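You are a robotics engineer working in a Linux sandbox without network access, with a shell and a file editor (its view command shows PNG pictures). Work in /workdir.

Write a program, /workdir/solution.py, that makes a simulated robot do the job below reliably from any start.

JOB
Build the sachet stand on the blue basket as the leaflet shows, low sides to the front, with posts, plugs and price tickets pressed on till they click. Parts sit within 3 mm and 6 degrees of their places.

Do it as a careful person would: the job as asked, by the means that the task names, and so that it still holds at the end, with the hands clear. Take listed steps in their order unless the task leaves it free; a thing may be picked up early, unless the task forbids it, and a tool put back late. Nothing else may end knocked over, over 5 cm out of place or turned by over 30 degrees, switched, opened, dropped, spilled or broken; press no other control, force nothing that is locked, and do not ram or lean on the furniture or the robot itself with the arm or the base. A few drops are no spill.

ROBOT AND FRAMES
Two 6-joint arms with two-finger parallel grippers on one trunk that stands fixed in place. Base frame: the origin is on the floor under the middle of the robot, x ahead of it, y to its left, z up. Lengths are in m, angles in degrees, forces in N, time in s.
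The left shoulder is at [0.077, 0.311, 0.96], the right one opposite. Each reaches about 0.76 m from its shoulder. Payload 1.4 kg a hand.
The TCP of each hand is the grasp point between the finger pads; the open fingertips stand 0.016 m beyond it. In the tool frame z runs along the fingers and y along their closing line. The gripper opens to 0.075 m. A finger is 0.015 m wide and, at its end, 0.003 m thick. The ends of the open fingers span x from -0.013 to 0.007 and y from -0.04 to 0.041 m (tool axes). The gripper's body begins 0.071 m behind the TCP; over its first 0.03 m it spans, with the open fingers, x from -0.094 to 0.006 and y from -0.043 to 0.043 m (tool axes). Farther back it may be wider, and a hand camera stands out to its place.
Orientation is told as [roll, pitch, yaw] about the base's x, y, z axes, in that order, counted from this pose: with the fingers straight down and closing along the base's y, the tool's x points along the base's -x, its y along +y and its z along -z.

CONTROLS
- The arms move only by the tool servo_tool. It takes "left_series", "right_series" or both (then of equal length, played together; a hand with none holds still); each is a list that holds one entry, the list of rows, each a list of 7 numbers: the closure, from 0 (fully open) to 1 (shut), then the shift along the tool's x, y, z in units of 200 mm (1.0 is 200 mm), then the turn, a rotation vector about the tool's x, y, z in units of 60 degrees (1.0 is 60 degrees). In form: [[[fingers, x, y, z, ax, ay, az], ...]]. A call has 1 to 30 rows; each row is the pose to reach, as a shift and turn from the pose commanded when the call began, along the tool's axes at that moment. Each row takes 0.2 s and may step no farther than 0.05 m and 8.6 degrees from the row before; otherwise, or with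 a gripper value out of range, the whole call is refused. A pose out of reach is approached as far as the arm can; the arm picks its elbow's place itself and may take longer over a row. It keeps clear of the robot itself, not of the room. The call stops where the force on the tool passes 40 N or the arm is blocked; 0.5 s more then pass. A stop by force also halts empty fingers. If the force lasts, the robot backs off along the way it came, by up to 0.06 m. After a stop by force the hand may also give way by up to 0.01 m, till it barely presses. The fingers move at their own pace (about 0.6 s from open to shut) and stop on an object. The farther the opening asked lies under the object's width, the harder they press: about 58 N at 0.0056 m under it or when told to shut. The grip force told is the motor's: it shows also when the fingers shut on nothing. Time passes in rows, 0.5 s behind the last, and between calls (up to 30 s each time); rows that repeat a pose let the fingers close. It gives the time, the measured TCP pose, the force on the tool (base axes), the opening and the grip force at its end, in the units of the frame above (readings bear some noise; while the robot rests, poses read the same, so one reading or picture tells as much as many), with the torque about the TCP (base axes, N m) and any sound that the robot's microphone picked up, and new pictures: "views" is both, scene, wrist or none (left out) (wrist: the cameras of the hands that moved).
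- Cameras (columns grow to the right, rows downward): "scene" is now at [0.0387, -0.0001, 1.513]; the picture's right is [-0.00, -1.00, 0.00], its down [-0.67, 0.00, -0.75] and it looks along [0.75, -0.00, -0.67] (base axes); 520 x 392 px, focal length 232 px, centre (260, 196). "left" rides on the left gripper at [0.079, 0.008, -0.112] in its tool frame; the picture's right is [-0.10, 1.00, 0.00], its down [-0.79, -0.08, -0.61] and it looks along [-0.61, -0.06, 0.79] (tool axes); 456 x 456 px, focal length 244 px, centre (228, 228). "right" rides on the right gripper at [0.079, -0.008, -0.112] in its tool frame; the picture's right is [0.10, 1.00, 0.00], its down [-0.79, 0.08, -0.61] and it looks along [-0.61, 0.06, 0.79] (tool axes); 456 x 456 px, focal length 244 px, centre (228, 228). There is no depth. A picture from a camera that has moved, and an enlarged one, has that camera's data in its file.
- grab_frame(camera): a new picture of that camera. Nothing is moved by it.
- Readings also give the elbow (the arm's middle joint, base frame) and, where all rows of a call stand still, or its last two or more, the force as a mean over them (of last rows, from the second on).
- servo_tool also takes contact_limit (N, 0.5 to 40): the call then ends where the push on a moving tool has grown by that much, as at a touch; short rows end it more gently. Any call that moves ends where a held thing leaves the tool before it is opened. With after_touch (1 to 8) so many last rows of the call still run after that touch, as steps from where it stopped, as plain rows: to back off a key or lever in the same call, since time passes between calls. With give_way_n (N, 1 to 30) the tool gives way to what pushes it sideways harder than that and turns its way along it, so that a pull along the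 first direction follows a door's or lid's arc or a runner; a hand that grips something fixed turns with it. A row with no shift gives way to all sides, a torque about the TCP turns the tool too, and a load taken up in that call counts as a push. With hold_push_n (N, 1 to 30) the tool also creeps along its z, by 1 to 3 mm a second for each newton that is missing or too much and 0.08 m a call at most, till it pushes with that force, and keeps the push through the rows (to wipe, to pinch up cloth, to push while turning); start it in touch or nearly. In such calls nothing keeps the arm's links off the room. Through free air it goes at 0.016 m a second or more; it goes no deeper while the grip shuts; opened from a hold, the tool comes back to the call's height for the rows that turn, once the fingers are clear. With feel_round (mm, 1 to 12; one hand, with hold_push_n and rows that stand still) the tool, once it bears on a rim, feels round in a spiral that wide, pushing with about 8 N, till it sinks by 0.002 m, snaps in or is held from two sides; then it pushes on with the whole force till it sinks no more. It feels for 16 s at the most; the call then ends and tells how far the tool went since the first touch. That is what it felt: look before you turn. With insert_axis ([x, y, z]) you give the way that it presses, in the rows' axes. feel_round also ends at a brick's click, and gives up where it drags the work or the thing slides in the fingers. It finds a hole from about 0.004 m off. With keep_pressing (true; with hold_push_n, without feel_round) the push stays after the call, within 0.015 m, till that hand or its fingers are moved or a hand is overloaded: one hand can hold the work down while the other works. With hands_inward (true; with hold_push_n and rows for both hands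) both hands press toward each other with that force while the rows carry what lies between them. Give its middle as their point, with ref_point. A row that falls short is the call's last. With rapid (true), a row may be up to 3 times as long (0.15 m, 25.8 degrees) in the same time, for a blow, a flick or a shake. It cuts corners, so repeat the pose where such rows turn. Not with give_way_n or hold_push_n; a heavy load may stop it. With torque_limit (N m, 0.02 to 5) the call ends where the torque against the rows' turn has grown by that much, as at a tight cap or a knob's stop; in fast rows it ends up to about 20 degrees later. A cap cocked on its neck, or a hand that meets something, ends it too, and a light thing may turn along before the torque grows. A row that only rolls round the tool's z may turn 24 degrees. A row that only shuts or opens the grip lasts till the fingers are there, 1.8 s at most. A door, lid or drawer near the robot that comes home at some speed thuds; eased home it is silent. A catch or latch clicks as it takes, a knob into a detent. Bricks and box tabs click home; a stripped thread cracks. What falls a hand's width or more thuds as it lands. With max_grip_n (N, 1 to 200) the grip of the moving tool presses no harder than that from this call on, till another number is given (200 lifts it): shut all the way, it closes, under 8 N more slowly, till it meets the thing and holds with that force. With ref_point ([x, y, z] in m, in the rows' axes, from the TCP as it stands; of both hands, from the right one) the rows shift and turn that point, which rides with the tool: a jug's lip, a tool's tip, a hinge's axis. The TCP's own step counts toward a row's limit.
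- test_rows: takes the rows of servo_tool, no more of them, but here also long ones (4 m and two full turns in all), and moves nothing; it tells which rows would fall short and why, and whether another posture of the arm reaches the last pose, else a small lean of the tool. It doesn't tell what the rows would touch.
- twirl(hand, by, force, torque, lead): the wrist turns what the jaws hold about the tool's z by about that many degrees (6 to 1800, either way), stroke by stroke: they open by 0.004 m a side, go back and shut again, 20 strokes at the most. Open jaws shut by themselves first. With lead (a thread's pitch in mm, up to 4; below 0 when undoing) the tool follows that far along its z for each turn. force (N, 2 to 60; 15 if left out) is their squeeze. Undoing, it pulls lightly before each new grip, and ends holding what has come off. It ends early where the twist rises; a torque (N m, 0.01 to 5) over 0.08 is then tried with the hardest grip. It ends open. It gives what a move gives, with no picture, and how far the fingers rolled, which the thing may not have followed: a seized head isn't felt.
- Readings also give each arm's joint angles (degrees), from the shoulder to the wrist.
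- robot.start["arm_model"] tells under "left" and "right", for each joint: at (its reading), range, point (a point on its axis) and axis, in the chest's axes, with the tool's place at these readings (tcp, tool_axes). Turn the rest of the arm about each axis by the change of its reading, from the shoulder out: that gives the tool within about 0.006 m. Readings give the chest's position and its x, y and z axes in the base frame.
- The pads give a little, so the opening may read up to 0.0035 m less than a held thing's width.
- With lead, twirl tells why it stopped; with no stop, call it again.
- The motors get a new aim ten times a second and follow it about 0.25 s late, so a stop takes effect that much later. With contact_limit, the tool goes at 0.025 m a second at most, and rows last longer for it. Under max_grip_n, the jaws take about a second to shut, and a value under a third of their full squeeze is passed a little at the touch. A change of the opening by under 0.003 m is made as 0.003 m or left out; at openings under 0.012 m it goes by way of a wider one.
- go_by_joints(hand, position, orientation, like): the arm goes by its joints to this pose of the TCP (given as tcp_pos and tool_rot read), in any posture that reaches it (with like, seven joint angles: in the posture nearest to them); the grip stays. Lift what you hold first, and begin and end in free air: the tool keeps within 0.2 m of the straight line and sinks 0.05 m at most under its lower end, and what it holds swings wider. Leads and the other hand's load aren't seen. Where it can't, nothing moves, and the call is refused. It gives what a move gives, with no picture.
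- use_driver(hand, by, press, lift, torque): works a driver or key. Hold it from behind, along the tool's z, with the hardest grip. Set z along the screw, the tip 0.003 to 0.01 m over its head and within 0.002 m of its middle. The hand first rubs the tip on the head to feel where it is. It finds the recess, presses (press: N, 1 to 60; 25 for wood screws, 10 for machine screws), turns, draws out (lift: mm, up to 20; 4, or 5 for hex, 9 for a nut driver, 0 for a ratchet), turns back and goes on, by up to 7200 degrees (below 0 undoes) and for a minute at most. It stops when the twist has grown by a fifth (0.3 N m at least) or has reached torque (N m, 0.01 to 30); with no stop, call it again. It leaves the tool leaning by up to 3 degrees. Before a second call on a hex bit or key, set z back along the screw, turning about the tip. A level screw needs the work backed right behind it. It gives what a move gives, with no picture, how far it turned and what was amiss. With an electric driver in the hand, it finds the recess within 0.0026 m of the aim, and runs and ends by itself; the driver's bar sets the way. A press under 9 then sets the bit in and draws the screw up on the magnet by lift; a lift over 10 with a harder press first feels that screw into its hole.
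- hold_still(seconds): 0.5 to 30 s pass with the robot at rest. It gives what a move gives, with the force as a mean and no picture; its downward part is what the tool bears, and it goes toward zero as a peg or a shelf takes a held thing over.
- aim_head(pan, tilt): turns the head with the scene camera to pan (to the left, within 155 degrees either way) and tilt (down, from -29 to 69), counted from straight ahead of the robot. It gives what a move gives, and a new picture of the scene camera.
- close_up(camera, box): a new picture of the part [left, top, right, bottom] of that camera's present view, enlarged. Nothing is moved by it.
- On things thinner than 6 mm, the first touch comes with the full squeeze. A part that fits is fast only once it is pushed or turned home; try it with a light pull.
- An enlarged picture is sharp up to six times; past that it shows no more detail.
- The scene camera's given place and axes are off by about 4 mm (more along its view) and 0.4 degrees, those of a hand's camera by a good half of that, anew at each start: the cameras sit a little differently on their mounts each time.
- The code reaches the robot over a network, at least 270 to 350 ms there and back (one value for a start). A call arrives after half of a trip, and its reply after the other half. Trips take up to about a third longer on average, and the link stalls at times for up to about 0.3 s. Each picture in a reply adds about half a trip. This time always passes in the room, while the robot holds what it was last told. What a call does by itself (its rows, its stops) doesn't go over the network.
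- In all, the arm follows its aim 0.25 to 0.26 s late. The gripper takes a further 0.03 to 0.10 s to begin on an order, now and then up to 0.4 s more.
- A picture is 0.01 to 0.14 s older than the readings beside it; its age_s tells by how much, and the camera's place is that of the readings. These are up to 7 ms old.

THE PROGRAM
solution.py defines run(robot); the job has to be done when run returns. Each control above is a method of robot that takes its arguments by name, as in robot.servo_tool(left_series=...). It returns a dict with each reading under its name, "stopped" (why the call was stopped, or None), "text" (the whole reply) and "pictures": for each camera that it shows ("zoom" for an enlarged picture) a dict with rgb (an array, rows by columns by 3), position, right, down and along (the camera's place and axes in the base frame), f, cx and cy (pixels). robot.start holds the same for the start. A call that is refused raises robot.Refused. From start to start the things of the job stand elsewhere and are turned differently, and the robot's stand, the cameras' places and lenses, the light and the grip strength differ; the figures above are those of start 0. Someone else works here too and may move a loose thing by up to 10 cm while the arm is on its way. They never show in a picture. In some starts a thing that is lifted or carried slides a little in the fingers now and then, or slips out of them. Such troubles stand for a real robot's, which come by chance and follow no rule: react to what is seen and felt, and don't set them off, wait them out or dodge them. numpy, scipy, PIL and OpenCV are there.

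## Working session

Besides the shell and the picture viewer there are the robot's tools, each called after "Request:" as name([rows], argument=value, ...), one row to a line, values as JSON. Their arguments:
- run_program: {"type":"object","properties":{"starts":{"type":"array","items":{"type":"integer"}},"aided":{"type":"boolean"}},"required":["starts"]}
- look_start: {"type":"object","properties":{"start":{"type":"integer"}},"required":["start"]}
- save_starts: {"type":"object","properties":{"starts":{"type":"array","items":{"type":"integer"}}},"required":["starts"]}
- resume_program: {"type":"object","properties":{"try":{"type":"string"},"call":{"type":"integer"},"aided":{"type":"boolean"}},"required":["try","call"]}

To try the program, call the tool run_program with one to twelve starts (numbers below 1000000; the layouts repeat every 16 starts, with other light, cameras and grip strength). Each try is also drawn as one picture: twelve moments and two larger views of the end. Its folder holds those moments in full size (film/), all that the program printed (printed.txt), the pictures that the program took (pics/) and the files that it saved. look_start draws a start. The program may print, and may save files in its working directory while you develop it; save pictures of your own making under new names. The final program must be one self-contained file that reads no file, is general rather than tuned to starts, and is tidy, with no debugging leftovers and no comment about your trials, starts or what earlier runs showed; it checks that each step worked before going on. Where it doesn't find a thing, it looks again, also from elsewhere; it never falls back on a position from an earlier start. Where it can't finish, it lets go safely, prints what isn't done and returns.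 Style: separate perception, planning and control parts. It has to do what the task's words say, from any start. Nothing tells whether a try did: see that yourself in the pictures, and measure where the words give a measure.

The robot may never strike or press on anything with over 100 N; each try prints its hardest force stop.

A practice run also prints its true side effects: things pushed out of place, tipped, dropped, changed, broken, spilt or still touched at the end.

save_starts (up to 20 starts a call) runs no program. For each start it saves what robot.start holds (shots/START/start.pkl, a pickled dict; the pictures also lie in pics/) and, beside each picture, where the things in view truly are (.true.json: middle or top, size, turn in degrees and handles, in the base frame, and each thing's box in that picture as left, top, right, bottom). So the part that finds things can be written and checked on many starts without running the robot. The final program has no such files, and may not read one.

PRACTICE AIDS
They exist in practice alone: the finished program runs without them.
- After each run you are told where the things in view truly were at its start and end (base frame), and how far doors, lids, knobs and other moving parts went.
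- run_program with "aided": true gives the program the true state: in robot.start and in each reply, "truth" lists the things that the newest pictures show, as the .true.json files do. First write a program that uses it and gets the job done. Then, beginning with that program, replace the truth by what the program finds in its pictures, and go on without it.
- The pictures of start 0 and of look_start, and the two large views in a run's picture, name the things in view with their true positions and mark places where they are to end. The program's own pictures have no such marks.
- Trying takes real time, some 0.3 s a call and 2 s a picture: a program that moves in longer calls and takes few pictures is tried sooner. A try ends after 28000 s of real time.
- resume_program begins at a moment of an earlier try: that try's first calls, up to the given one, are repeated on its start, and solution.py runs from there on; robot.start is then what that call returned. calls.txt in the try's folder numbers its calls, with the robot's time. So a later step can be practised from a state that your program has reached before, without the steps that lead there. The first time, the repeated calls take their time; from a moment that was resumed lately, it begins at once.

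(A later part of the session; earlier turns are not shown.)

```bash
cd /workdir && cat src/20_perception.py src/22_fallen.py
```

```text
# ======================================================================================
# Perception: the models' edges are matched with the edges in the pictures.
# ======================================================================================

COLOURS = ("blue", "red", "green", "yellow", "wood", "dark", "white", "plain")
BLUE, RED, GREEN, YELLOW, WOOD, DARK, WHITE, PLAIN = range(8)
TABLE_RGB = np.array([150.0, 137.0, 108.0])


def ramp(value, low, high):
    return np.clip((value - low) / (high - low), 0, 1)


def colour_fits(rgb):
    """How well white-balanced colours fit each of COLOURS, from 0 to 1, along a new first axis."""
    total = rgb.sum(-1)
    r, g, b = np.moveaxis(rgb, -1, 0) / (total + 20)
    brightest = rgb.max(-1)
    blue = ramp(b - r, 0.10, 0.25)
    red = ramp(r - g, 0.22, 0.38)
    green = ramp(g - np.maximum(r, b), 0.08, 0.20)
    warm = ramp(r - g, 0.03, 0.07) * (1 - red)
    wood = ramp(r - b, 0.17, 0.25) * warm * ramp(brightest, 30, 45)
    yellow = ramp(g - b, 0.27, 0.35) * warm * ramp(brightest, 55, 85)
    grey = 1 - np.maximum.reduce([blue, red, green, ramp(r - b, 0.24, 0.36) * warm])
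    dark = ramp(brightest, 75, 45) * grey
    white = ramp(r - b, 0.24, 0.15) * ramp(brightest, 50, 75) * grey
    plain = ramp(brightest, 35, 55) * grey
    return np.array([blue, red, green, yellow, wood, dark, white, plain], np.float32)


def camera_pose(picture):
    axes = np.column_stack([picture["right"], picture["down"], picture["along"]])
    return pose(Rotation.from_matrix(axes).as_matrix(), picture["position"])


def passing(eye, rays, centre, radius):
    """Indices of the rays that pass through a ball."""
    offset = centre - eye
    clear = offset @ offset - radius ** 2
    return np.flatnonzero(rays @ offset > (np.sqrt(clear) if clear > 0 else -np.inf))


class View:
    """A picture and the frame of the camera that took it."""

    def __init__(self, picture, camera, gain):
        self.rgb = (np.asarray(picture["rgb"]) * gain).astype(np.float32)
        self.camera, self.f = camera, picture["f"]
        self.centre = np.array([picture["cx"], picture["cy"]]) - 0.5
        self.size = np.array(self.rgb.shape[1::-1])
        self._maps = {}

    def project(self, points):
        local = apply(inv(self.camera.world), points)
        depth = local[..., 2]
        return self.centre + self.f * local[..., :2] / np.maximum(depth, 1e-3)[..., None], depth

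    def rays(self, pixels):
        local = np.c_[(pixels - self.centre) / self.f, np.ones(len(pixels))]
        return unit(local) @ self.camera.world[:3, :3].T

    def shows(self, pixels, border=0):
        return np.all((pixels >= border) & (pixels <= self.size - 1 - border), axis=-1)

    def share_shown(self, body):
        pixels, depth = self.project(apply(body.world, body.skin[::3]))
        return np.mean(self.shows(pixels) & (depth > 0.02))

    def sample(self, pixels):
        return cv2.remap(self.rgb, pixels.astype(np.float32), None, cv2.INTER_CUBIC, borderMode=cv2.BORDER_REPLICATE)

    def lookup(self, colours, pixels, blur):
        """Blurred fit of the given colours at the given pixels."""
        if 0 not in self._maps:
            self._maps[0] = colour_fits(cv2.GaussianBlur(self.rgb, (0, 0), 0.6))
        if blur not in self._maps:
            self._maps[blur] = np.array([cv2.GaussianBlur(m, (0, 0), blur) for m in self._maps[0]])
        at = np.clip(pixels + 0.5, 0, self.size - 1).astype(np.int32)
        return self._maps[blur][colours, at[..., 1], at[..., 0]]

    def cast(self, pixels, scene, shrink=0.0):
        """What the models put at these pixels: range, colour, normal and whether it is traced."""
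        rays, eye = self.rays(pixels), self.camera.world[:3, 3]
        reach, colours = np.full(len(rays), np.inf), np.full(len(rays), PLAIN)
        normals, traced = np.zeros_like(rays), np.ones(len(rays), bool)
        for body in scene:
            T = body.world
            start, local = (eye - T[:3, 3]) @ T[:3, :3], rays @ T[:3, :3]
            if not len(passing(start, local, *body.ball)):
                continue
            for solid in body.solids:
                near = passing(start, local, *solid.ball)
                if len(near):
                    found, normal = solid.hit(start, local[near], shrink)
                    closer = found < reach[near]
                    near = near[closer]
                    reach[near], normals[near] = found[closer], normal[closer] @ T[:3, :3].T
                    colours[near], traced[near] = COLOURS.index(solid.colour), solid.traced
        return reach, colours, normals, traced


class Edges:
    """The edge points of one body that a view should show, with what lies on their two sides."""

    def __init__(self, view, body, scene, spacing=6.0):
        self.view, self.body = view, body
        T, eye = body.world, view.camera.world[:3, 3]
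        start = apply(inv(T), eye)
        points, tangents = _joined([
            s.outline(start, spacing * np.linalg.norm(s.ball[0] - start) / view.f) for s in body.solids if s.traced])
        pixels, depth = view.project(apply(T, points))
        keep = np.flatnonzero(view.shows(pixels, 4) & (depth > 0.025))
        reach = view.cast(pixels[keep], scene, 0.05 * MM)[0]
        keep = keep[reach > np.linalg.norm(points[keep] - start, axis=1)]
        points, pixels = points[keep], pixels[keep]
        along = unit(view.project(apply(T, points + 1e-5 * tangents[keep]))[0] - pixels)
        across = along[:, ::-1] * [1, -1]
        probes = pixels + np.array([-2.2, -0.15, 0.15, 2.2])[:, None, None] * across
        reach, colours, normals, traced = (
            a.reshape(4, len(pixels), *a.shape[1:]) for a in view.cast(probes.reshape(-1, 2), scene))
        rise = normals[2, :, 2] - normals[1, :, 2]
        clean = (colours[0] == colours[1]) & (colours[2] == colours[3])
        clean &= ~((colours == DARK) & ~traced).any(0)
        shaded = (np.abs(rise) > 0.6) & (normals[1:3, :, 2].max(0) > 0.6) & traced.all(0) & (colours[1] != DARK)
        shaded &= (np.abs(normals[0, :, 2] - normals[1, :, 2]) + np.abs(normals[3, :, 2] - normals[2, :, 2])) < 0.2
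        keep = clean & ((colours[1] != colours[2]) | shaded)
        self.points, self.pixels, self.across = points[keep], pixels[keep], across[keep]
        self.sides, self.solid_sides, self.rise = colours[1:3, keep], traced[1:3, keep], np.sign(rise[keep])
        self.shaded = self.sides[0] == self.sides[1]

    def __len__(self):
        return len(self.points)

    def motion(self, frames):
        """Pixel motion (n, 2, 6 per frame) as each frame moves along and about its own axes."""
        camera = self.view.camera
        points = apply(self.body.world, self.points)
        x, y, z = apply(inv(camera.world), points).T
        one, zero = np.ones_like(x), np.zeros_like(x)
        lens = np.array([[one, zero, -x / z], [zero, one, -y / z]]) * self.view.f / z
        lens = lens.transpose(2, 0, 1) @ camera.world[:3, :3].T
        blocks = []
        for frame in frames:
            T = frame.world
            shift = (self.body.rides_on(frame) - camera.rides_on(frame)) * lens @ T[:3, :3]
            blocks += [shift, np.cross(apply(inv(T), points)[:, None], shift)]
        return np.concatenate(blocks, axis=2)

    def candidates(self, span, count=5):
        """Offsets across each edge point at which the picture has a fitting edge, and their merit."""
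        steps = np.arange(-np.ceil(span) - 5, np.ceil(span) + 5.1, 0.5)
        line = self.pixels[:, None] + steps[:, None] * self.across[:, None]
        along = self.across[:, None, ::-1] * [1, -1]
        profile = sum(self.view.sample(line + k * along) for k in (-1, 0, 1)) / 3
        profile = cv2.GaussianBlur(np.maximum(profile, 0), (7, 1), 1.1)
        slope = np.gradient(profile, axis=1) * 2
        strength = np.linalg.norm(slope, axis=2)
        merit = self._colouring(colour_fits(profile))
        merit[self.shaded] *= 0.6 * (slope[self.shaded].sum(2) * self.rise[self.shaded, None] > 0)
        peak = (strength > np.roll(strength, 1, axis=1)) & (strength >= np.roll(strength, -1, axis=1))
        merit *= peak * ramp(strength, 2.0, 9.0) * (np.abs(steps) <= span + 1)
        merit *= strength / (cv2.dilate(strength, np.ones((1, 11), np.uint8)) + 1e-6)
        best = np.clip(np.argsort(-merit, axis=1)[:, :count], 1, len(steps) - 2)
        before, at, after = (np.take_along_axis(strength, best + k, 1) for k in (-1, 0, 1))
        fine = np.clip(0.25 * (after - before) / np.maximum(2 * at - before - after, 1e-6), -0.25, 0.25)
        return steps[best] + fine, np.take_along_axis(merit, best, 1)

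    def _colouring(self, fits):
        """How well the colours 2 to 4 pixels before and behind each step suit the edge."""
        rows, key = np.arange(len(self)), self.sides.min(0)
        first, second = (np.maximum(fits[colours, rows], fits[PLAIN] * ~solid[:, None])
                         for colours, solid in zip(self.sides, self.solid_sides))
        keyed = fits[key, rows] * np.where(key == self.sides[0], 1, -1)[:, None]

        def beside(values, side):
            return np.max([np.roll(values, side * k, axis=1) for k in (4, 6, 8)], axis=0)

        sides = beside(first, 1) * beside(second, -1)
        step = ramp(beside(keyed, 1) + beside(-keyed, -1), 0.15, 0.7)
        coloured = ~self.shaded & (key < WHITE) & (self.sides.max(0) != WOOD)
        return np.where(coloured[:, None], step * (0.3 + 0.7 * sides), sides)


class Fit:
    """Moves frames so that the bodies' edges lie on those in the views.

    `loose` maps each frame that may move to the covariance of its present pose. Afterwards
    `covariance` holds what is left of it, and `support` tells how well a body was seen.
    """

    def __init__(self, views, bodies, scene, loose):
        self.views, self.bodies, self.scene = views, bodies, scene
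        self.frames = list(loose)
        self.anchors = [frame.local.copy() for frame in self.frames]
        self.prior = np.zeros((6 * len(loose),) * 2)
        for k, covariance in enumerate(loose.values()):
            self.prior[6 * k:6 * k + 6, 6 * k:6 * k + 6] = covariance
        self.posterior = self.prior
        self.matches = []

    def run(self, search=True):
        if search:
            self.search()
        for span in (9.0, 4.0, 2.5):
            self.refine(span)
        return self

    def covariance(self, frame):
        k = 6 * self.frames.index(frame)
        return self.posterior[k:k + 6, k:k + 6]

    def support(self, *bodies):
        """The share of the bodies' expected edge points that were found, and how many were expected."""
        found = np.concatenate([[]] + [hits[~e.shaded] for e, hits in self.matches if not bodies or e.body in bodies])
        return found.sum() / max(len(found), 1), len(found)

    def confirms(self, least):
        share, expected = self.support()
        return share > least and expected > 40

    def doubts(self, *bodies):
        share, expected = self.support(*bodies)
        return (0.72 - share) * expected > 3

    def misses(self, *bodies):
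        """Whether the views speak against the bodies being where they are thought to be."""
        share, expected = self.support(*bodies)
        return (0.58 - share) * expected > 12

    def or_wider(self, loose):
        """Fits again with more freedom; the better fit is kept and returned."""
        found = [frame.local for frame in self.frames]
        self.undo()
        wider = Fit(self.views, self.bodies, self.scene, loose).run().run()
        if wider.support()[0] > self.support()[0] + 0.02:
            return wider
        for frame, local in zip(self.frames, found):
            frame.local = local
        return self

    def undo(self):
        for frame, anchor in zip(self.frames, self.anchors):
            frame.local = anchor.copy()

    def _edges(self, spacing):
        found = [Edges(view, body, self.scene, spacing)
                 for view in self.views for body in self.bodies if view.share_shown(body)]
        return [edges for edges in found if len(edges)]

    def _offset(self):
        return np.concatenate([to_vector(inv(a) @ f.local) for a, f in zip(self.anchors, self.frames)])

    def _move(self, change):
        for frame, v in zip(self.frames, change.reshape(-1, 6)):
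            frame.local = frame.local @ from_vector(v)

    def search(self, trials=900):
        """Coarse alignment: random poses are scored by the colours on both sides of the edges."""
        random = np.random.default_rng(0)
        groups = [(e, np.flatnonzero((e.sides[0] != e.sides[1]) & (e.sides.min(0) < WHITE))) for e in self._edges(8.0)]
        thin = 1 + sum(len(rows) for _, rows in groups) // 300
        groups = [(e, rows[::thin], e.motion(self.frames)[rows[::thin]]) for e, rows in groups if len(rows)]
        if not groups:
            return
        root = np.linalg.cholesky(self.prior)
        motion = np.concatenate([m for _, _, m in groups]).reshape(-1, len(root)) @ root
        _, gains, modes = np.linalg.svd(motion / np.sqrt(len(motion) / 2), full_matrices=False)
        gains, modes = gains[gains > 1.5], modes[gains > 1.5] @ root.T
        if not len(gains):
            return
        cloud = random.normal(size=(3 * trials, len(gains))) * random.uniform(0.3, 1.5, (3 * trials, 1))
        for blur in (8, 4, 4, 2, 2)[0 if gains[0] > 12 else 2:]:
            score, count = 0.0, 0
            for edges, rows, moves in groups:
                at = edges.pixels[rows] + (cloud @ (moves @ modes.T).reshape(-1, len(gains)).T).reshape(-1, len(rows), 2)
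                key = edges.sides[:, rows].min(0)
                out = edges.across[rows] * np.where(key == edges.sides[0, rows], blur, -blur)[:, None]
                score = score + (edges.view.lookup(key, at - out, blur) - edges.view.lookup(key, at + out, blur)).sum(1)
                count += len(rows)
            best = cloud[np.argsort(0.002 * (cloud ** 2).sum(1) - score / count)[:trials // 30]]
            jitter = random.normal(size=(trials, len(gains))) * np.minimum(0.45 * blur / gains, 0.5)
            cloud = np.vstack([best, np.repeat(best, 30, axis=0) + jitter])
        self._move(best[0] @ modes)

    def refine(self, span):
        """Robust least squares on the edges found within `span` pixels."""
        groups = self._edges(6.0)
        self.matches = []
        if not groups:
            return
        offsets, merit = (np.vstack(column) for column in zip(*(e.candidates(span) for e in groups)))
        J = np.vstack([np.einsum("ni,nij->nj", e.across, e.motion(self.frames)) for e in groups])
        floor = np.concatenate([
            np.hypot(0.45, 0.12 * MM * e.view.f / e.view.project(apply(e.body.world, e.points))[1]) for e in groups])
        stiffness, offset = np.linalg.inv(self.prior), self._offset()
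        change = np.zeros(len(offset))
        for width in np.geomspace(span / 2, 0.3, 12):
            sigma = np.hypot(width, floor)
            miss = (offsets - (J @ change)[:, None]) / sigma[:, None]
            belief = merit * np.exp(-0.5 * miss ** 2)
            total = belief.sum(1)
            weight = total / (total + 0.15) / (2 * sigma) ** 2
            wanted = (belief * offsets).sum(1) / (total + 1e-12)
            information = J.T @ (weight[:, None] * J) + stiffness
            change = np.linalg.solve(information, J.T @ (weight * wanted) - stiffness @ offset)
        self._move(change)
        self.posterior = np.linalg.inv(information)
        hits = ((np.abs(miss) < 2.2) & (merit > 0.08)).any(1)
        self.matches = list(zip(groups, np.split(hits, np.cumsum([len(e) for e in groups])[:-1])))


class Patches:
    """The patches of a part's colour in a view that the known things do not account for."""

    def __init__(self, view, part, scene):
        self.view, self.eye = view, view.camera.world[:3, 3]
        rgb = cv2.GaussianBlur(view.rgb, (0, 0), 0.8)
        fits, colour = colour_fits(rgb), COLOURS.index(part.colour)
        mask = fits[colour] > 0.5
        if colour == WHITE:
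            mask &= rgb[..., 0] - rgb[..., 2] < 0.065 * (rgb.sum(-1) + 20)
            mask &= cv2.dilate(fits[BLUE], np.ones((7, 7))) < 0.5
        pixels = np.dstack(np.meshgrid(*map(np.arange, view.size))).reshape(-1, 2)
        rays = view.rays(pixels).reshape(rgb.shape)
        reach, colours = (found.reshape(mask.shape) for found in view.cast(pixels, scene)[:2])
        reach = np.minimum(reach, (TABLE_Z - self.eye[2]) / np.minimum(rays[..., 2], -1e-3))
        self.ground = self.eye + reach[..., None] * rays
        self.depth = view.project(self.ground)[1]
        self.depth[cv2.dilate(np.isin(colours, (colour, DARK)) * 1.0, np.ones((5, 5))) > 0] = 0
        mask &= (self.depth > 0) & np.all(np.abs(self.ground[..., :2] - (0.6, 0)) < (0.26, 0.62), axis=-1)
        self.mask = mask.astype(np.uint8)
        self.gaps = cv2.distanceTransform(1 - self.mask, cv2.DIST_L2, 3)

    def spots(self, size):
        """Area and place of each patch that is no longer than `size`."""
        count, labels = cv2.connectedComponents(cv2.dilate(self.mask, np.ones((9, 9))))
        for label in range(1, count):
            at = np.argwhere((labels == label) & (self.mask > 0))
            place = np.median(self.ground[tuple(at.T)], axis=0)
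            scale = self.view.project(place)[1] / self.view.f
            if len(at) * scale ** 2 > (7 * MM) ** 2 and np.ptp(at, axis=0).max() * scale < size:
                yield len(at) * scale ** 2, place + 15 * MM * unit(self.eye - place)

    def favour(self, points, tolerance):
        """From 1 for points that show on a patch to -1 for those that should and do not."""
        pixels, depth = self.view.project(points)
        column, row = np.moveaxis(np.clip(pixels + 0.5, 0, self.view.size - 1).astype(np.int32), -1, 0)
        favour = 1 - 2 * np.minimum(self.gaps[row, column] * depth / (self.view.f * tolerance), 1)
        return np.where(depth - tolerance > self.depth[row, column], -0.15, favour) * self.view.shows(pixels)


class Silhouette:
    """Points on the faces that have a part's colour, and how much of each shows from each direction."""

    def __init__(self, part, count=400):
        random = np.random.default_rng(0)
        hulls = [ConvexHull(solid.corners) for solid in part.solids if solid.colour == part.colour]
        corners = np.vstack([hull.points[hull.simplices] for hull in hulls])
        area = np.linalg.norm(np.cross(corners[:, 1] - corners[:, 0], corners[:, 2] - corners[:, 0]), axis=1)
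        picks = np.searchsorted(np.cumsum(area), (np.arange(count) + 0.5) / count * area.sum())
        self.part = part
        self.normals = np.vstack([hull.equations[:, :3] for hull in hulls])[picks]
        self.points = np.einsum("nk,nkj->nj", random.dirichlet((1, 1, 1), count), corners[picks])
        self.directions = unit(random.normal(size=(1000, 3)))
        self.shown = np.maximum(self.directions @ self.normals.T, 0)
        for shown, eye in zip(self.shown, self.directions):
            rays = self.points + 0.25 * MM * self.normals - eye
            reach = np.min([solid.hit(eye, unit(rays), 0)[0] for solid in part.solids], axis=0)
            shown *= reach > np.linalg.norm(rays, axis=1)

    def merit(self, patches, turns, centres, tolerance):
        """How well poses cover the patches. A white part stands out from the table only where it faces upward."""
        points = (self.points - self.part.ball[0]) @ turns.transpose(0, 2, 1) + centres[:, None]
        least = -ramp(turns[:, 2] @ self.normals.T, 0.0, 0.6) if self.part.colour == "white" else -1
        total = -np.maximum(TABLE_Z - tolerance - points[..., 2].min(1), 0) / MM
        for seen in patches:
            direction = (np.einsum("ni,nij->nj", seen.eye - centres, turns) @ self.directions.T).argmax(1)
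            total += (self.shown[direction] * np.maximum(seen.favour(points, tolerance), least)).sum(1)
        return total

    def likely_poses(self, patches, place, turns, tilting, trials=60):
        """The poses near a place at which the part covers the patches best, each with its merit."""
        random, (middle, radius) = np.random.default_rng(0), self.part.ball
        centres = np.tile(place, (len(turns), 1))
        for stride, kept in zip(np.geomspace(1, 0.04, 18), np.geomspace(2 * len(turns), 12, 18).astype(int)):
            steps = random.normal(size=(len(turns) * trials, 6)) * stride
            steps[::trials] = 0
            twists = Rotation.from_rotvec(steps[:, 3:] * (tilting, tilting, 1) * 20 * DEG).as_matrix()
            turns = twists @ turns.repeat(trials, axis=0)
            centres = centres.repeat(trials, axis=0) + steps[:, :3] * (8 * MM + 0.15 * radius)
            merit = self.merit(patches, turns, centres, MM + 0.15 * stride * radius)
            best = np.arange(0, len(merit), trials) + merit.reshape(-1, trials).argmax(1)
            best = best[np.argsort(-merit[best])[:kept]]
            turns, centres, merit = turns[best], centres[best], merit[best]
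        return [(value, pose(R, centre - R @ middle)) for value, R, centre in zip(merit, turns, centres)]


def fit_fallen(part, views, scene, place):
    """Puts a part where the views show it near a place, flat on one of its sides or leaning, and gives that fit."""
    patches, silhouette = [Patches(view, part, scene) for view in views], Silhouette(part)
    sides = [turn("x", angle) for angle in (0, 90, 180, 270)] + [turn("y", angle) for angle in both(90)]
    flat = np.array([turn("z", yaw) @ side for yaw in range(0, 360, 40) for side in sides])
    scores, results = [], []
    for tilting, turns in enumerate((flat, Rotation.random(60, 0).as_matrix())):
        for merit, T in silhouette.likely_poses(patches, place, turns, tilting):
            part.put(T)
            fit = Fit(views, [part], scene + [part], {part: spread(2, 2 + 3 * tilting)}).run(False)
            scores.append((merit, sum(np.sum(hits - 0.5) for _, hits in fit.matches), tilting))
            results.append((fit, part.local))
    fit, part.local = results[np.argmax(scores / np.max(scores, axis=0, initial=1) @ (1.0, 0.6, -0.1))]
    return fit
```

```bash
cd /workdir && cat src/25_eyes.py
```

```text
def likely_places(view, thing, bodies, known):
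    """Poses on the table at which a thing's colours fit the view, the best first."""
    grid = np.mgrid[0.34:0.96:0.01, -0.62:0.62:0.01].reshape(2, -1).T
    grid = np.c_[grid, np.full(len(grid), TABLE_Z + 12 * MM)]
    pixels = view.project(grid)[0]
    amount = view.lookup(COLOURS.index(thing.colour), pixels, 8) * view.shows(pixels)
    amount *= np.isinf(view.cast(pixels, known)[0])
    shifts = np.c_[np.mgrid[-48:49:4, -60:61:4].reshape(2, -1).T * MM, np.zeros(25 * 31)]
    yaws = range(-90, 90, 12) if thing.kind == "plug rack" else range(-50, 51, 10)
    found = []
    while amount.max() > 0.2 and len(found) < 10 * len(yaws):
        seed = grid[amount.argmax()]
        amount[np.linalg.norm(grid - seed, axis=1) < 0.07] = 0
        moves = view.project(seed + shifts)[0] - view.project(seed)[0]
        for yaw in yaws:
            thing.put(on_table(*seed[:2], yaw))
            outline = view.project(np.vstack([apply(body.world, body.corners) for body in bodies]))[0]
            (left, top), (right, bottom) = outline.min(0) - 6, outline.max(0) + 6
            window = np.mgrid[left:right:34j, top:bottom:22j].reshape(2, -1).T
            colours = view.cast(window, bodies)[1]
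            overlaps = [np.zeros(len(moves))]
            for colour in np.unique(colours[colours < WHITE]):
                seen = view.lookup(colour, window + moves[:, None], 1)
                shared = seen @ (colours == colour)
                overlaps.append(shared / (seen.sum(1) + np.sum(colours == colour) - shared))
            score = np.mean(overlaps, axis=0)
            found.append((score.max(), *(seed + shifts[score.argmax()])[:2], yaw))
    return [on_table(*place[1:]) for place in sorted(found, reverse=True)[:4]]


def white_balance(picture, camera, scene):
    """Gains that give the bare table in a picture its known colour."""
    view = View(picture, camera, 1.0)
    grid = np.mgrid[0.42:0.8:0.01, -0.5:0.5:0.01].reshape(2, -1).T
    pixels, depth = view.project(np.c_[grid, np.full(len(grid), TABLE_Z)])
    pixels = pixels[view.shows(pixels) & (depth > 0.05)]
    rgb = view.sample(pixels[None, np.isinf(view.cast(pixels, scene)[0])])[0]
    rgb = rgb[np.argsort(rgb.min(1))[int(0.45 * len(rgb)):int(0.9 * len(rgb))]]
    gain = TABLE_RGB / np.median(rgb, axis=0)
    return gain / np.sqrt(gain.mean())


def read_pose(reply, side):
    rotation = Rotation.from_euler("xyz", reply[side + "_tool_rot"], degrees=True).as_matrix()
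    return pose(rotation @ FINGERS_DOWN, reply[side + "_tcp_pos"])


class Hand(Frame):
    """Where a hand truly is: its joint angles, corrected by a Kalman filter that learns from pictures.

    The filter's state holds an offset and a slope for each joint, a small motion of the whole arm
    about the middle of the table and a small motion of the tool.
    """

    SIGMA = np.r_[np.full(6, 2.5 * DEG), np.full(6, 0.006), np.sqrt(np.diag(spread([15, 5, 4], [0.4, 0.8, 0.1]))),
                  np.sqrt(np.diag(spread(1.5, 0.2)))]
    WANDER = np.array([0.2, 0.25, 0.3, 0.4, 0.4, 0.4]) * DEG
    MIDDLE = np.array([0, 40, 80, 20, 0, 0]) * DEG
    PIVOT = on_table(0.6, 0, 0)

    def __init__(self, side, reply):
        super().__init__(side, palm())
        self.side = side
        mount = inv(read_pose(reply, side)) @ camera_pose(reply["pictures"][side])
        self.camera = Frame("camera", camera_case(), mount, self)
        self.fingers = [Frame("finger", finger(k), parent=self) for k in both(1)]
        self.links = [Frame("link", solids) for solids in arm_links()]
        self.bodies = [self, self.camera, *self.fingers, *self.links]
        self.grip = Frame("grip", parent=self)
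        self.gain = np.ones(3)
        self.q = self.seen_at = inverse(side, read_pose(reply, side))
        self.width = reply[side + "_grip_width"]
        self.covariance = np.diag(self.SIGMA ** 2)
        self._believe(np.zeros(24))
        self.learn(spread(9, 3.5))

    def pose_at(self, q):
        return self.base @ forward(self.side, q + self._errors(q)) @ self.tool

    def links_at(self, q):
        return [self.base @ T for T in chain(self.side, q + self._errors(q))[1:4]]

    def joints_for(self, T):
        """The joint angles at which the hand truly has this pose."""
        true = inverse(self.side, inv(self.base) @ T @ inv(self.tool))
        return true - self._errors(true - self._errors(true))

    def moved(self, q, width):
        self.q, self.width, self.local = q, width, self.pose_at(q)
        for link, T in zip(self.links, self.links_at(q)):
            link.local = T
        for jaw, k in zip(self.fingers, both(1)):
            jaw.local = pose(None, (0, k * width / 2, 0))

    @contextlib.contextmanager
    def imagined(self):
        """Lets a plan move the hand in thought."""
        q, width = self.q, self.width
        yield
        self.moved(q, width)

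    def doubt(self):
        """Covariance of the present pose; it grows with the way gone since the last look."""
        way = np.linalg.norm(self.q - self.seen_at) / (40 * DEG)
        self.covariance[:6, :6] += np.diag(self.WANDER ** 2) * np.clip(way, 0.1, 1.0)
        self.seen_at = self.q
        return self._effect() @ self.covariance @ self._effect().T

    def learn(self, left_over):
        """Takes in the pose to which a fit has moved this frame, with its covariance."""
        seen, effect = self.local, self._effect()
        before = effect @ self.covariance @ effect.T
        gain = self.covariance @ effect.T @ np.linalg.inv(before)
        for _ in range(3):
            self._believe(self.state + gain @ to_vector(inv(self.pose_at(self.q)) @ seen))
        self.covariance -= gain @ (before - left_over) @ gain.T

    def _believe(self, state):
        self.state, self.tool = state, from_vector(state[18:])
        self.base = self.PIVOT @ from_vector(state[12:18]) @ inv(self.PIVOT)
        self.moved(self.q, self.width)

    def _errors(self, q):
        return self.state[:6] + self.state[6:12] * (q - self.MIDDLE)

    def _effect(self):
        """Motion of the hand along and about its own axes per unit of the state."""
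        J, T = jacobian(self.side, self.q + self._errors(self.q)), inv(self.PIVOT) @ self.pose_at(self.q)
        back = T[:3, :3].T
        whole = np.block([[back, back @ np.cross(np.eye(3), T[:3, 3]).T], [0 * back, back]])
        return np.c_[J, J * (self.q - self.MIDDLE), whole, np.eye(6)]


class Eyes:
    """Takes the pictures and keeps the bench and the hands in agreement with them."""

    HEAD_AIMS = ((-5, 52), (-22, 55), (12, 49))
    SETTLING = spread([1.0, 1.0, 0.05], [0.03, 0.03, 0.5])

    def __init__(self, robot, bench, hands):
        self.robot, self.bench, self.hands = robot, bench, hands
        self.head = Frame("head")
        self.camera = Frame("scene camera", parent=self.head)
        self.camera_doubt = spread([4, 4, 7], 0.5)
        self.whole, self.gain = None, None
        self.missing = set(bench.loose())
        self.unsure = False

    def arms(self):
        return [body for hand in self.hands for body in hand.bodies]

    def known(self):
        return [thing for thing in self.bench.things if thing.root not in self.missing]

    def scene(self):
        return self.known() + self.arms()

    def aim(self, pan, tilt):
        self.whole = self.robot.aim_head(pan=pan, tilt=tilt)["pictures"]["scene"]
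        self.head.local = camera_pose(self.whole)
        self.gain = white_balance(self.whole, self.camera, self.arms())

    def scene_view(self, point, zoom):
        picture = self._close_up("scene", View(self.whole, self.camera, 1.0), point, zoom)
        self.head.local = camera_pose(picture)
        return View(picture, self.camera, self.gain)

    def hand_view(self, hand, whole=None, point=None, zoom=None):
        if whole is None:
            picture = self.robot.grab_frame(camera=hand.side)["pictures"][hand.side]
        else:
            picture = self._close_up(hand.side, whole, point, zoom)
        return View(picture, hand.camera, hand.gain)

    def still(self, hand, point, span):
        """A hand's close view of `span` metres round a point, which stays valid when the hand moves on."""
        whole = self.hand_view(hand)
        self.look(hand, [whole])
        view = self.hand_view(hand, whole, point, max(whole.size[0] / whole.f * whole.project(point)[1] / span, 1))
        view.camera = Frame("camera", local=hand.camera.world)
        return view

    def _close_up(self, camera, whole, point, zoom):
        half = whole.size / zoom / 2
        centre = np.clip(whole.project(np.asarray(point))[0], half, whole.size - half)
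        window = np.round(np.r_[centre - half, centre + half]).astype(int).tolist()
        return self.robot.close_up(camera=camera, box=window)["pictures"]["zoom"]

    def survey(self):
        """Finds the baskets and racks with the head's camera, turning the head for those that it misses."""
        self.missing, self.unsure = set(self.bench.loose()), False
        sought = [thing for thing in self.bench.bases if thing in self.missing]
        for pan, tilt in self.HEAD_AIMS:
            self.aim(pan, tilt)
            overview, views = self.scene_view((0.62, 0.009 * pan, TABLE_Z), 410 / self.whole["f"]), []
            for anew, thing in itertools.product((False, True), sought):
                if thing in self.missing and self._find(thing, overview, views, anew):
                    self.missing.remove(thing)
            found = [thing for thing in sought if thing not in self.missing]
            loose = {thing: spread([5, 5, 0], [0, 0, 2]) for thing in found}
            Fit(views, self.known(), self.scene(), {self.camera: self.camera_doubt, **loose}).run(False)
            self.camera_doubt = spread(0.3, 0.03)
            for thing in found:
                thing.doubt = self.SETTLING
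            if found == sought:
                break
        if (pan, tilt) != self.HEAD_AIMS[0]:
            self.aim(*self.HEAD_AIMS[0])

    def _find(self, thing, overview, views, anew):
        """Looks for a thing where it was last seen or, `anew`, wherever its colours show."""
        bodies, was = self.bench.group(thing), thing.world
        places = [was] if overview.share_shown(thing) and was[2, 3] else []
        best = (0.0, was)
        for place in (likely_places(overview, thing, bodies, self.scene()) if anew else []) + places:
            thing.put(place)
            if not any(view.share_shown(thing) == 1 for view in views):
                views.append(self.scene_view(place[:3, 3], 4))
            view = max(views, key=lambda v: v.share_shown(thing))
            fit = Fit([view], bodies, bodies + self.scene(), {thing: spread([6, 6, 4], [0.3, 0.3, 6])}).run()
            best = max(best, (fit.support()[0], thing.world), key=lambda sighting: sighting[0])
            if best[0] > 0.75:
                break
        if best[0] < (0.5 if anew else 0.75):
            thing.put(was)
            hidden = bool(places) and not anew and fit.support()[1] < 60 and not fit.misses()
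            return hidden
        eye, seen = self.camera.world[:3, 3], best[1][:3, 3]
        thing.put(on_table(*(eye + (seen - eye) * (eye[2] - TABLE_Z) / (eye[2] - seen[2]))[:2], yaw_of(best[1])))
        return True

    def sightings(self, part):
        """Places at which a lost part may lie, the likeliest first, each with a close view from the head."""
        scene, spots = [body for body in self.scene() if body is not part], []
        for y in (-0.36, 0, 0.36):
            spots += Patches(self.scene_view((0.58, y, TABLE_Z), 3.3), part, scene).spots(2.5 * part.ball[1])
        places = [apply(part.source.world, part.ball[0])]
        for _, place in sorted(spots, key=lambda spot: (0.1 + np.hypot(*(spot[1] - part.world[:3, 3])[:2])) / spot[0]):
            if np.linalg.norm(places - place, axis=1).min() > 25 * MM:
                places.append(place)
        return [(place, self.scene_view(place, 6)) for place in places[:4] if place[2] > TABLE_Z]

    def recognise(self, part, views, place):
        """Whether the views show a lost part at its source or near a place. If so, it is put there."""
        scene, was = [thing for thing in self.known() if thing is not part], (part.parent, part.local)
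        part.parent, part.local = part.source.parent, part.source.local
        if not Fit(views, [part], scene + [part], {part: spread([2, 2, 1], 2)}).run().confirms(0.8):
            part.attach(None)
            if not fit_fallen(part, views, scene, place).confirms(0.68):
                part.parent, part.local = was
                return False
        part.doubt = spread(1.5, 2.5)
        self.missing.discard(part)
        return True

    def meet(self, hand):
        """First look through a hand's camera: its colours, its mount and the hand's true pose."""
        picture = self.robot.grab_frame(camera=hand.side)["pictures"][hand.side]
        hand.gain = white_balance(picture, hand.camera, self.scene())
        view = View(picture, hand.camera, hand.gain)
        doubt = hand.doubt()
        for _ in range(3):
            fit = Fit([view], self.known(), self.scene(), {hand: doubt}).run()
            if fit.support()[0] > 0.65:
                loose = {hand: doubt, hand.camera: spread([2, 2, 3], 0.25)}
                fit = Fit([view], self.known() + hand.fingers, self.scene(), loose).run(False).run(False)
                hand.learn(fit.covariance(hand) + spread(1, 0.2))
                return True
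        return False

    def look(self, hand, views, wanted=(), slack=None, search=True):
        """Fits a hand, the loose things in view and the frames in `slack`; `wanted` things have to show."""
        shown = [thing for thing in self.known() if any(view.share_shown(thing) for view in views)]
        roots = [thing for thing in self.bench.loose() if any(body.root is thing for body in shown)]
        loose = {one: one.doubt() for one in self.hands if one is hand or any(thing.root is one for thing in wanted)}
        loose |= {thing: thing.doubt + self.SETTLING for thing in roots} | (slack or {})
        fit = Fit(views, shown, self.scene(), loose).run(search)
        if fit.support()[0] < 0.72 or any(fit.doubts(thing) for thing in wanted):
            bystanders = set(roots) - {thing.root for thing in wanted}
            fit = fit.or_wider({frame: doubt * (1 if frame in bystanders else 12) for frame, doubt in loose.items()})
        strays = [thing for thing in roots if fit.misses(*self.bench.group(thing))]
        self.unsure |= bool(strays)
        lost = [thing for thing in wanted if fit.misses(thing) or thing.root in strays]
        if lost:
            fit.undo()
            raise Trouble(f"the {lost[0].name} is not where it was")
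        hand.learn(fit.covariance(hand))
        for thing in roots:
            thing.doubt = fit.covariance(thing)
        return fit
```

```bash
cd /workdir && cat src/30_planning.py
```

```text
# ======================================================================================
# Planning
# ======================================================================================

Plan = namedtuple("Plan", "cost hand kind grasp source_turn seat_turn")
Slide = namedtuple("Slide", "cost handle goal plan")
Relay = namedtuple("Relay", "first meeting second")
NO_PLAN = Plan(np.inf, None, None, None, None, None)
NO_SLIDE = Slide(np.inf, None, None, None)
EASY_MOVE = 6.0


def cheapest(options):
    return min(options, key=lambda option: option[0])


def pinch(point, heading, tilt, beyond):
    """Tool pose on a part, with `point` of the part between the pads, `beyond` mm past the TCP."""
    return pose(tool_axes(heading, tilt), np.array(point) * MM) @ shift_mm(0, 0, -beyond)


def grasps(kind):
    """Ways to hold a kind of part, each with a cost."""
    for tilt in range(20, 73, 4):
        cost = (tilt / 40) ** 2
        if kind == "post":
            yield cost, pinch((0, 0, 55), 0, tilt, 4)
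        elif kind == "plug":
            yield cost, pinch((0, 0, 25), 0, tilt, 10)
        elif kind == "ticket":
            yield cost, pinch((0, 0, 28), 0, tilt, 9)
        elif kind == "divider":
            yield cost, pinch((0, 0, 44), 0, tilt, 5)
        elif kind == "basket":
            for x, y in itertools.product((0, -15, -30), both(95)):
                yield cost - x / 15, pinch((x, y, 35), 0, tilt, 5)
        elif kind == "header":
            for end, heading, more in itertools.product(both(1), range(5, 61, 5), (0, 2)):
                past_axis = (8 * np.sin(heading * DEG) - 1.8) / np.cos(heading * DEG)
                yield (cost + (55 - heading) ** 2 / 120,
                       pinch((0, 95 * end, 58), -heading * end, tilt + more, 16 - 0.8 * past_axis))
        else:
            yield cost, pinch((0, 0, 0), 0, tilt, 10)


def standing_off(kind, T, mm):
    """A tool pose backed away from a grasp: first along the fingers, as far as the kind needs it, then upward."""
    return shift_mm(0, 0, max(mm - kind.back, 0)) @ T @ shift_mm(0, 0, -min(mm, kind.back))


def clearance(points, bodies, far=0.04):
    """Distance of each point from the bodies, up to `far`."""
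    distance = np.full(len(points), far)
    centre, radius = ball_round(points)
    for body in bodies:
        T = inv(body.world)
        if np.linalg.norm(apply(T, centre) - body.ball[0]) < radius + body.ball[1] + far:
            local = apply(T, points)
            near = np.all((local > body.corners.min(0) - far) & (local < body.corners.max(0) + far), axis=1)
            if near.any():
                distance[near] = np.min([distance[near]] + [s.distance(local[near]) for s in body.solids], axis=0)
    return distance


class Sweep:
    """An arm with its hand at some opening and what it carries, as points that have to keep clear of bodies.

    The obstacles that ride on the thing `shunned` are given a wider berth.
    """

    def __init__(self, hand, opening, obstacles, carried=(), shunned=None):
        self.hand, self.obstacles = hand, obstacles
        self.shunned = [body for body in obstacles if body.root is shunned]
        jaws = [np.vstack([jaw.skin, jaw.corners[:4] + (0, 0, 3.7 * MM)]) + (0, k * opening / 2, 0)
                for jaw, k in zip(hand.fingers, both(1))]
        rest = [apply(inv(hand.world) @ body.world, body.skin) for body in (hand, hand.camera, *carried)]
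        self.points = np.vstack(jaws + rest)
        self.margins = np.minimum(3 * MM + 0.08 * np.linalg.norm(self.points, axis=1), 12 * MM)

    def hand_room(self, T):
        """The hand's least clearance at a pose, as a share of the margin wished for."""
        points = apply(T, self.points)
        gaps = [points[:, 2] - TABLE_Z, clearance(points, self.obstacles), clearance(points, self.shunned) - 12 * MM]
        return (gaps / self.margins).min()

    def room(self, T):
        places = self.hand.links_at(self.hand.joints_for(T))
        points = np.vstack([apply(place, link.skin[::5]) for link, place in zip(self.hand.links, places)][1:])
        gap = min(points[:, 2].min() - TABLE_Z, clearance(points, self.obstacles).min())
        return min(self.hand_room(T), gap / (15 * MM))

    def passes(self, route, wanted):
        """Whether a route of joint positions keeps the wanted room."""
        stations = np.vstack([np.linspace(a, b, 2 + int(np.abs(b - a) @ LEVERS / (2 * DEG)))[1:]
                              for a, b in zip(route, route[1:])])
        return all(self.room(self.hand.pose_at(q)) >= wanted for q in np.random.default_rng(0).permutation(stations))


def strain(hand, T):
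    """Cost of a posture: it grows near the joints' limits and as the wrist turns aside."""
    q = hand.joints_for(T)
    room = joint_room(q)
    return np.inf if room < 10 else (max(50 - room, 0) / 16) ** 2 + (q[4] / (40 * DEG)) ** 2 + max(22 - room, 0) / 2


def best_turn(sweep, place, grasp, kind, limit):
    """Cost and turn of the best among a part's like-looking turns for the hand to be at a place."""
    turns = [pose(turn("z", angle)) for angle in range(0, 360, kind.symmetry) if limit > 0]
    best = (np.inf, np.eye(4))
    for cost, k in sorted((strain(sweep.hand, place @ S @ grasp), k) for k, S in enumerate(turns)):
        if cost >= min(best[0], limit):
            break
        way = [standing_off(kind, place @ turns[k] @ grasp, mm) for mm in (0, 20, kind.overlap + 28)]
        if joint_room(sweep.hand.joints_for(way[-1])) > 6 and sweep.hand_room(way[0]) > 0.15:
            room = min(map(sweep.room, way))
            if room > 0.15:
                best = cheapest([best, (cost + 8 * max(1.2 - room, 0) ** 2, turns[k])])
    return best


def plan_move(part, seat, hands, things, stand, limit=np.inf):
    """The best hand and grasp for taking a part to a seat, if it costs less than `limit`."""
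    kind, best = KINDS[part.kind], NO_PLAN
    others = [thing for thing in things if not thing.rides_on(part)]
    for hand in hands:
        at_source = Sweep(hand, kind.opening * MM, others, shunned=None if part.root is stand else stand)
        at_seat, on_part = (Sweep(hand, kind.opening * MM, bodies) for bodies in (others, [part]))
        for cost, grasp in grasps(part.kind):
            taking, source_turn = best_turn(at_source, part.world, grasp, kind, limit - cost)
            if cost + taking < limit and on_part.hand_room(part.world @ grasp @ shift_mm(0, 0, -4)) > 0.15:
                putting, seat_turn = best_turn(at_seat, seat, grasp, kind, limit - cost - taking)
                if cost + taking + putting < limit:
                    limit = cost + taking + putting
                    best = Plan(limit, hand, kind, grasp, source_turn, seat_turn)
    return best


def spare_grasps(kind):
    """Ways to pinch a fallen part from all sides, each with a cost and the handling that goes with it."""
    closing = {"x": turn("z", 90), "y": np.eye(3), "z": turn("x", 90)}
    ever_shallower = ((0, 0, 10), (2, 0, 13), (2, 0, 16.5), (7.5, 0, 16.5))
    for point, axis, width in SPARE_HOLDS.get(kind, []):
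        handling = KINDS[kind]._replace(width=width, opening=width + 14, overlap=20, back=15)
        for (k, on_pad), angle, roll in itertools.product(enumerate(ever_shallower), range(0, 360, 10), (0, 180)):
            axes = closing[axis] @ turn("y", angle) @ turn("z", roll)
            yield 3 * k, handling, pose(axes, np.array(point) * MM) @ inv(shift_mm(*on_pad))


def plan_relay(part, seat, hands, things):
    """How one hand picks up a part as it lies and holds it out to the other, or None."""
    kind, others, options = KINDS[part.kind], [thing for thing in things if thing is not part], []
    for giver, taker in itertools.permutations(hands):
        at_seat, seconds = Sweep(taker, kind.opening * MM, others), []
        for cost, grasp in grasps(part.kind):
            putting, seat_turn = best_turn(at_seat, seat, grasp, kind, np.inf)
            if putting < np.inf:
                seconds.append(Plan(cost + putting, taker, kind, grasp, None, seat_turn))
        for cost, handling, grasp in spare_grasps(part.kind):
            at_source = Sweep(giver, handling.opening * MM, things)
            taking, source_turn = best_turn(at_source, part.world, grasp, handling, 25)
            if taking < np.inf:
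                options.append((Plan(cost + taking, giver, handling, grasp, source_turn, None), seconds))
    for first, seconds in sorted(options, key=lambda option: option[0].cost)[:30]:
        with first.hand.imagined():
            relay = plan_meeting(first, seconds, others)
        if relay:
            return relay
    return None


def plan_meeting(first, seconds, things):
    """Finds a pose in the air at which a part held by the plan `first` can be taken by one of `seconds`."""
    giver, opening, options = first.hand, first.kind.opening * MM, []
    poses = [pose(R, (0.4, 0, 1.08)) for R in Rotation.random(1500, 0).as_matrix()]
    poses = [(cost, T) for T in poses if (cost := strain(giver, T @ first.grasp)) < 8]
    giver.moved(giver.joints_for(rest_pose(giver.side)), opening)
    for second, angle in itertools.product(seconds, range(0, 360, max(first.kind.symmetry, 45))):
        second = second._replace(source_turn=pose(turn("z", angle)))
        hold, sweep = second.source_turn @ second.grasp, Sweep(second.hand, second.kind.opening * MM, giver.bodies)
        room = sweep.hand_room(giver.world @ inv(first.grasp) @ hold)
        for cost, T in poses if room > 0.4 else []:
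            cost += second.cost + 8 * max(1.2 - room, 0) ** 2 + strain(second.hand, T @ hold)
            options += [(cost, T, hold, second)] * bool(cost < 40)
    for _, T, hold, second in sorted(options, key=lambda option: option[0])[:200]:
        giver.moved(giver.joints_for(T @ first.grasp), opening)
        way = [T @ hold @ shift_mm(0, 0, -mm) for mm in (25, 70)]
        sweep = Sweep(second.hand, second.kind.opening * MM, things + giver.bodies)
        rooms = [Sweep(giver, opening, things).room(giver.world), 2 * sweep.room(way[0]), sweep.room(way[1])]
        if joint_room(second.hand.joints_for(way[1])) > 10 and min(rooms) > 1:
            return Relay(first, T, second)
    return None


def lookouts(hand, place, things):
    """Up to two poses from which a hand's camera sees a place from different sides."""
    sweep, bearing = Sweep(hand, hand.width, things), np.arctan2(*(place - ARM_BASE[hand.side])[1::-1]) / DEG
    for side in both(1):
        for tilt, aside, distance in itertools.product((28, 8, 40), (35, 15), (250, 330)):
            sight = pose(tool_axes(bearing + side * aside, tilt), place) @ shift_mm(0.28 * distance, 0, -0.96 * distance)
            T = sight @ pose(None, -hand.camera.local[:3, 3])
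            if joint_room(hand.joints_for(T)) > 15 and sweep.room(T) > 1.5:
                yield T
                break


def plan_slide(basket, goal, hands, bench):
    """The best hold for sliding a basket, with all that it bears, to a goal on the table."""
    start, best = basket.world, NO_SLIDE
    others = [thing for thing in bench.things if not thing.rides_on(basket)]
    for handle, hand in itertools.product(bench.handles(basket), hands):
        kind = KINDS[handle.kind]
        before, after = (Sweep(hand, kind.opening * MM, things) for things in (bench.things, others))
        for cost, grasp in grasps(handle.kind):
            taking, S = best_turn(before, handle.world, grasp, kind, best.cost - cost)
            first, last = (T @ handle.local @ S @ grasp for T in (start, goal))
            cost += taking + strain(hand, last)
            if cost < best.cost:
                room = min(map(after.room, (between(first, last, 0.5), last, standing_off(kind, last, 30))))
                cost += 8 * max(1.2 - room, 0) ** 2 if room > 0.3 else np.inf
                best = cheapest([best, Slide(cost, handle, goal, Plan(cost, hand, kind, grasp, S, S))])
    return best


def free_places(basket, things):
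    """Places on the table to which a basket can slide, with a cost, the nearest first."""
    start, others = basket.world, [thing for thing in things if not thing.rides_on(basket)]
    skin = np.vstack([apply(inv(start) @ t.world, t.skin[::3]) for t in things if t.rides_on(basket)])
    moves = itertools.product(range(-120, 16, 15), range(-160, 161, 20))
    for x, y in sorted(moves, key=lambda move: np.hypot(*move))[1:]:
        way = [shift_mm(k * x, k * y) @ start for k in (0.5, 1.0)]
        if all(clearance(apply(T, skin), others).min() > 8 * MM for T in way):
            yield 3 + np.hypot(x, y) / 25, way[-1]


def plan_help(part, bearer, seat, hands, bench, limit):
    """A slide of the part's basket or of the stand after which the move costs less than `limit`."""
    options, least = [], EASY_MOVE
    if part.kind == "header":
        least = plan_move(part, bearer.world @ seat, hands, bench.group(part.root), bench.stand).cost
    for basket in {part.root, bearer.root} & set(bench.baskets.values()):
        start = basket.world
        for cost, goal in list(free_places(basket, bench.things)):
            to_spend = min([limit] + [option[0] + 0.5 for option in options]) - cost
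            if to_spend > least:
                basket.put(goal)
                cost += plan_move(part, bearer.world @ seat, hands, bench.things, bench.stand, to_spend).cost
                basket.put(start)
                options.append((cost, basket, goal))
    for cost, basket, goal in sorted(options, key=lambda option: option[0]):
        slide = plan_slide(basket, goal, hands, bench) if cost < limit else NO_SLIDE
        if slide.handle:
            return slide
    return NO_SLIDE


def plan_route(sweep, goal):
    """Joint positions that lead a hand to a pose with as much room as can be had, or None."""
    hand, ends = sweep.hand, (sweep.hand.world, goal)

    def aside(T, height, back):
        home = unit((ARM_BASE[hand.side] - T[:3, 3]) * (1, 1, 0))
        return hand.joints_for(pose(None, back * home + max(height - T[2, 3], 0) * UP) @ T)

    top, first, last = max(T[2, 3] for T in ends), hand.q, hand.joints_for(goal)
    routes = [[first, last]]
    for rise, *backs in itertools.product((-0.08, 0, 0.03, 0.07, 0.13, 0.2), (0, 0.06, 0.15), (0, 0.06, 0.15)):
        vias = [aside(T, top + rise, back) for T, back in zip(ends, backs)]
        if min(map(joint_room, vias)) > 5:
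            routes.append([first, *vias, last])
    routes.sort(key=lambda route: np.linalg.norm(np.diff(route, axis=0), axis=1).sum())
    most = min(1.8, *map(sweep.room, ends))
    for wanted in (most - 0.2, min(most - 0.3, 0.6)):
        route = next((route for route in routes if sweep.passes(route, wanted)), None)
        route = route or winding_route(sweep, first, last, wanted)
        if route:
            return route
    return None


def winding_route(sweep, first, last, wanted):
    """A route found by growing a random tree from each of its ends till the two meet, or None."""
    random, trees = np.random.default_rng(0), ([[first]], [[last]])

    def nearest(tree, q):
        return min(tree, key=lambda branch: np.abs(branch[-1] - q) @ LEVERS)

    for k in range(600):
        aim = first + random.uniform() * (last - first) + random.normal(size=6) * 8 * DEG / LEVERS
        branch = nearest(trees[k % 2], aim)
        q = branch[-1] + (aim - branch[-1]) * min(1, random.uniform(4, 25) * DEG / (np.abs(aim - branch[-1]) @ LEVERS))
        if joint_room(q) > 5 and sweep.passes([branch[-1], q], wanted):
            trees[k % 2].append(branch + [q])
            head, tail = (nearest(tree, q) for tree in trees)
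            if sweep.passes([head[-1], tail[-1]], wanted):
                return head + tail[::-1]
    return None


def rest_pose(side):
    return pose(tool_axes(0, 15), (0.29, 0.45 if side == "left" else -0.45, 1.0))


def leaflet_steps():
    """The leaflet's order: kind and colour of each part, the basket that bears it and its place there."""
    for below, colour in zip((None, *TIERS), TIERS):
        if below:
            yield "basket", colour, below, (0, 0, TIER)
        yield "ticket", colour, colour, (-60, TICKET_LEFT, LOW_RIM - CLIP)
        yield "divider", "white", colour, (0, 0, FLOOR)
        if colour != TIERS[-1]:
            for corner in ("rear right", "front right", "rear left", "front left"):
                yield "post", colour, colour, (*CORNERS[corner], RIM - PEG)
    yield "header", "yellow", TIERS[-1], (60, 0, RIM - PEG)
    for corner in ("front left", "front right"):
        yield "plug", "white", TIERS[-1], (*CORNERS[corner], RIM - PEG)
```

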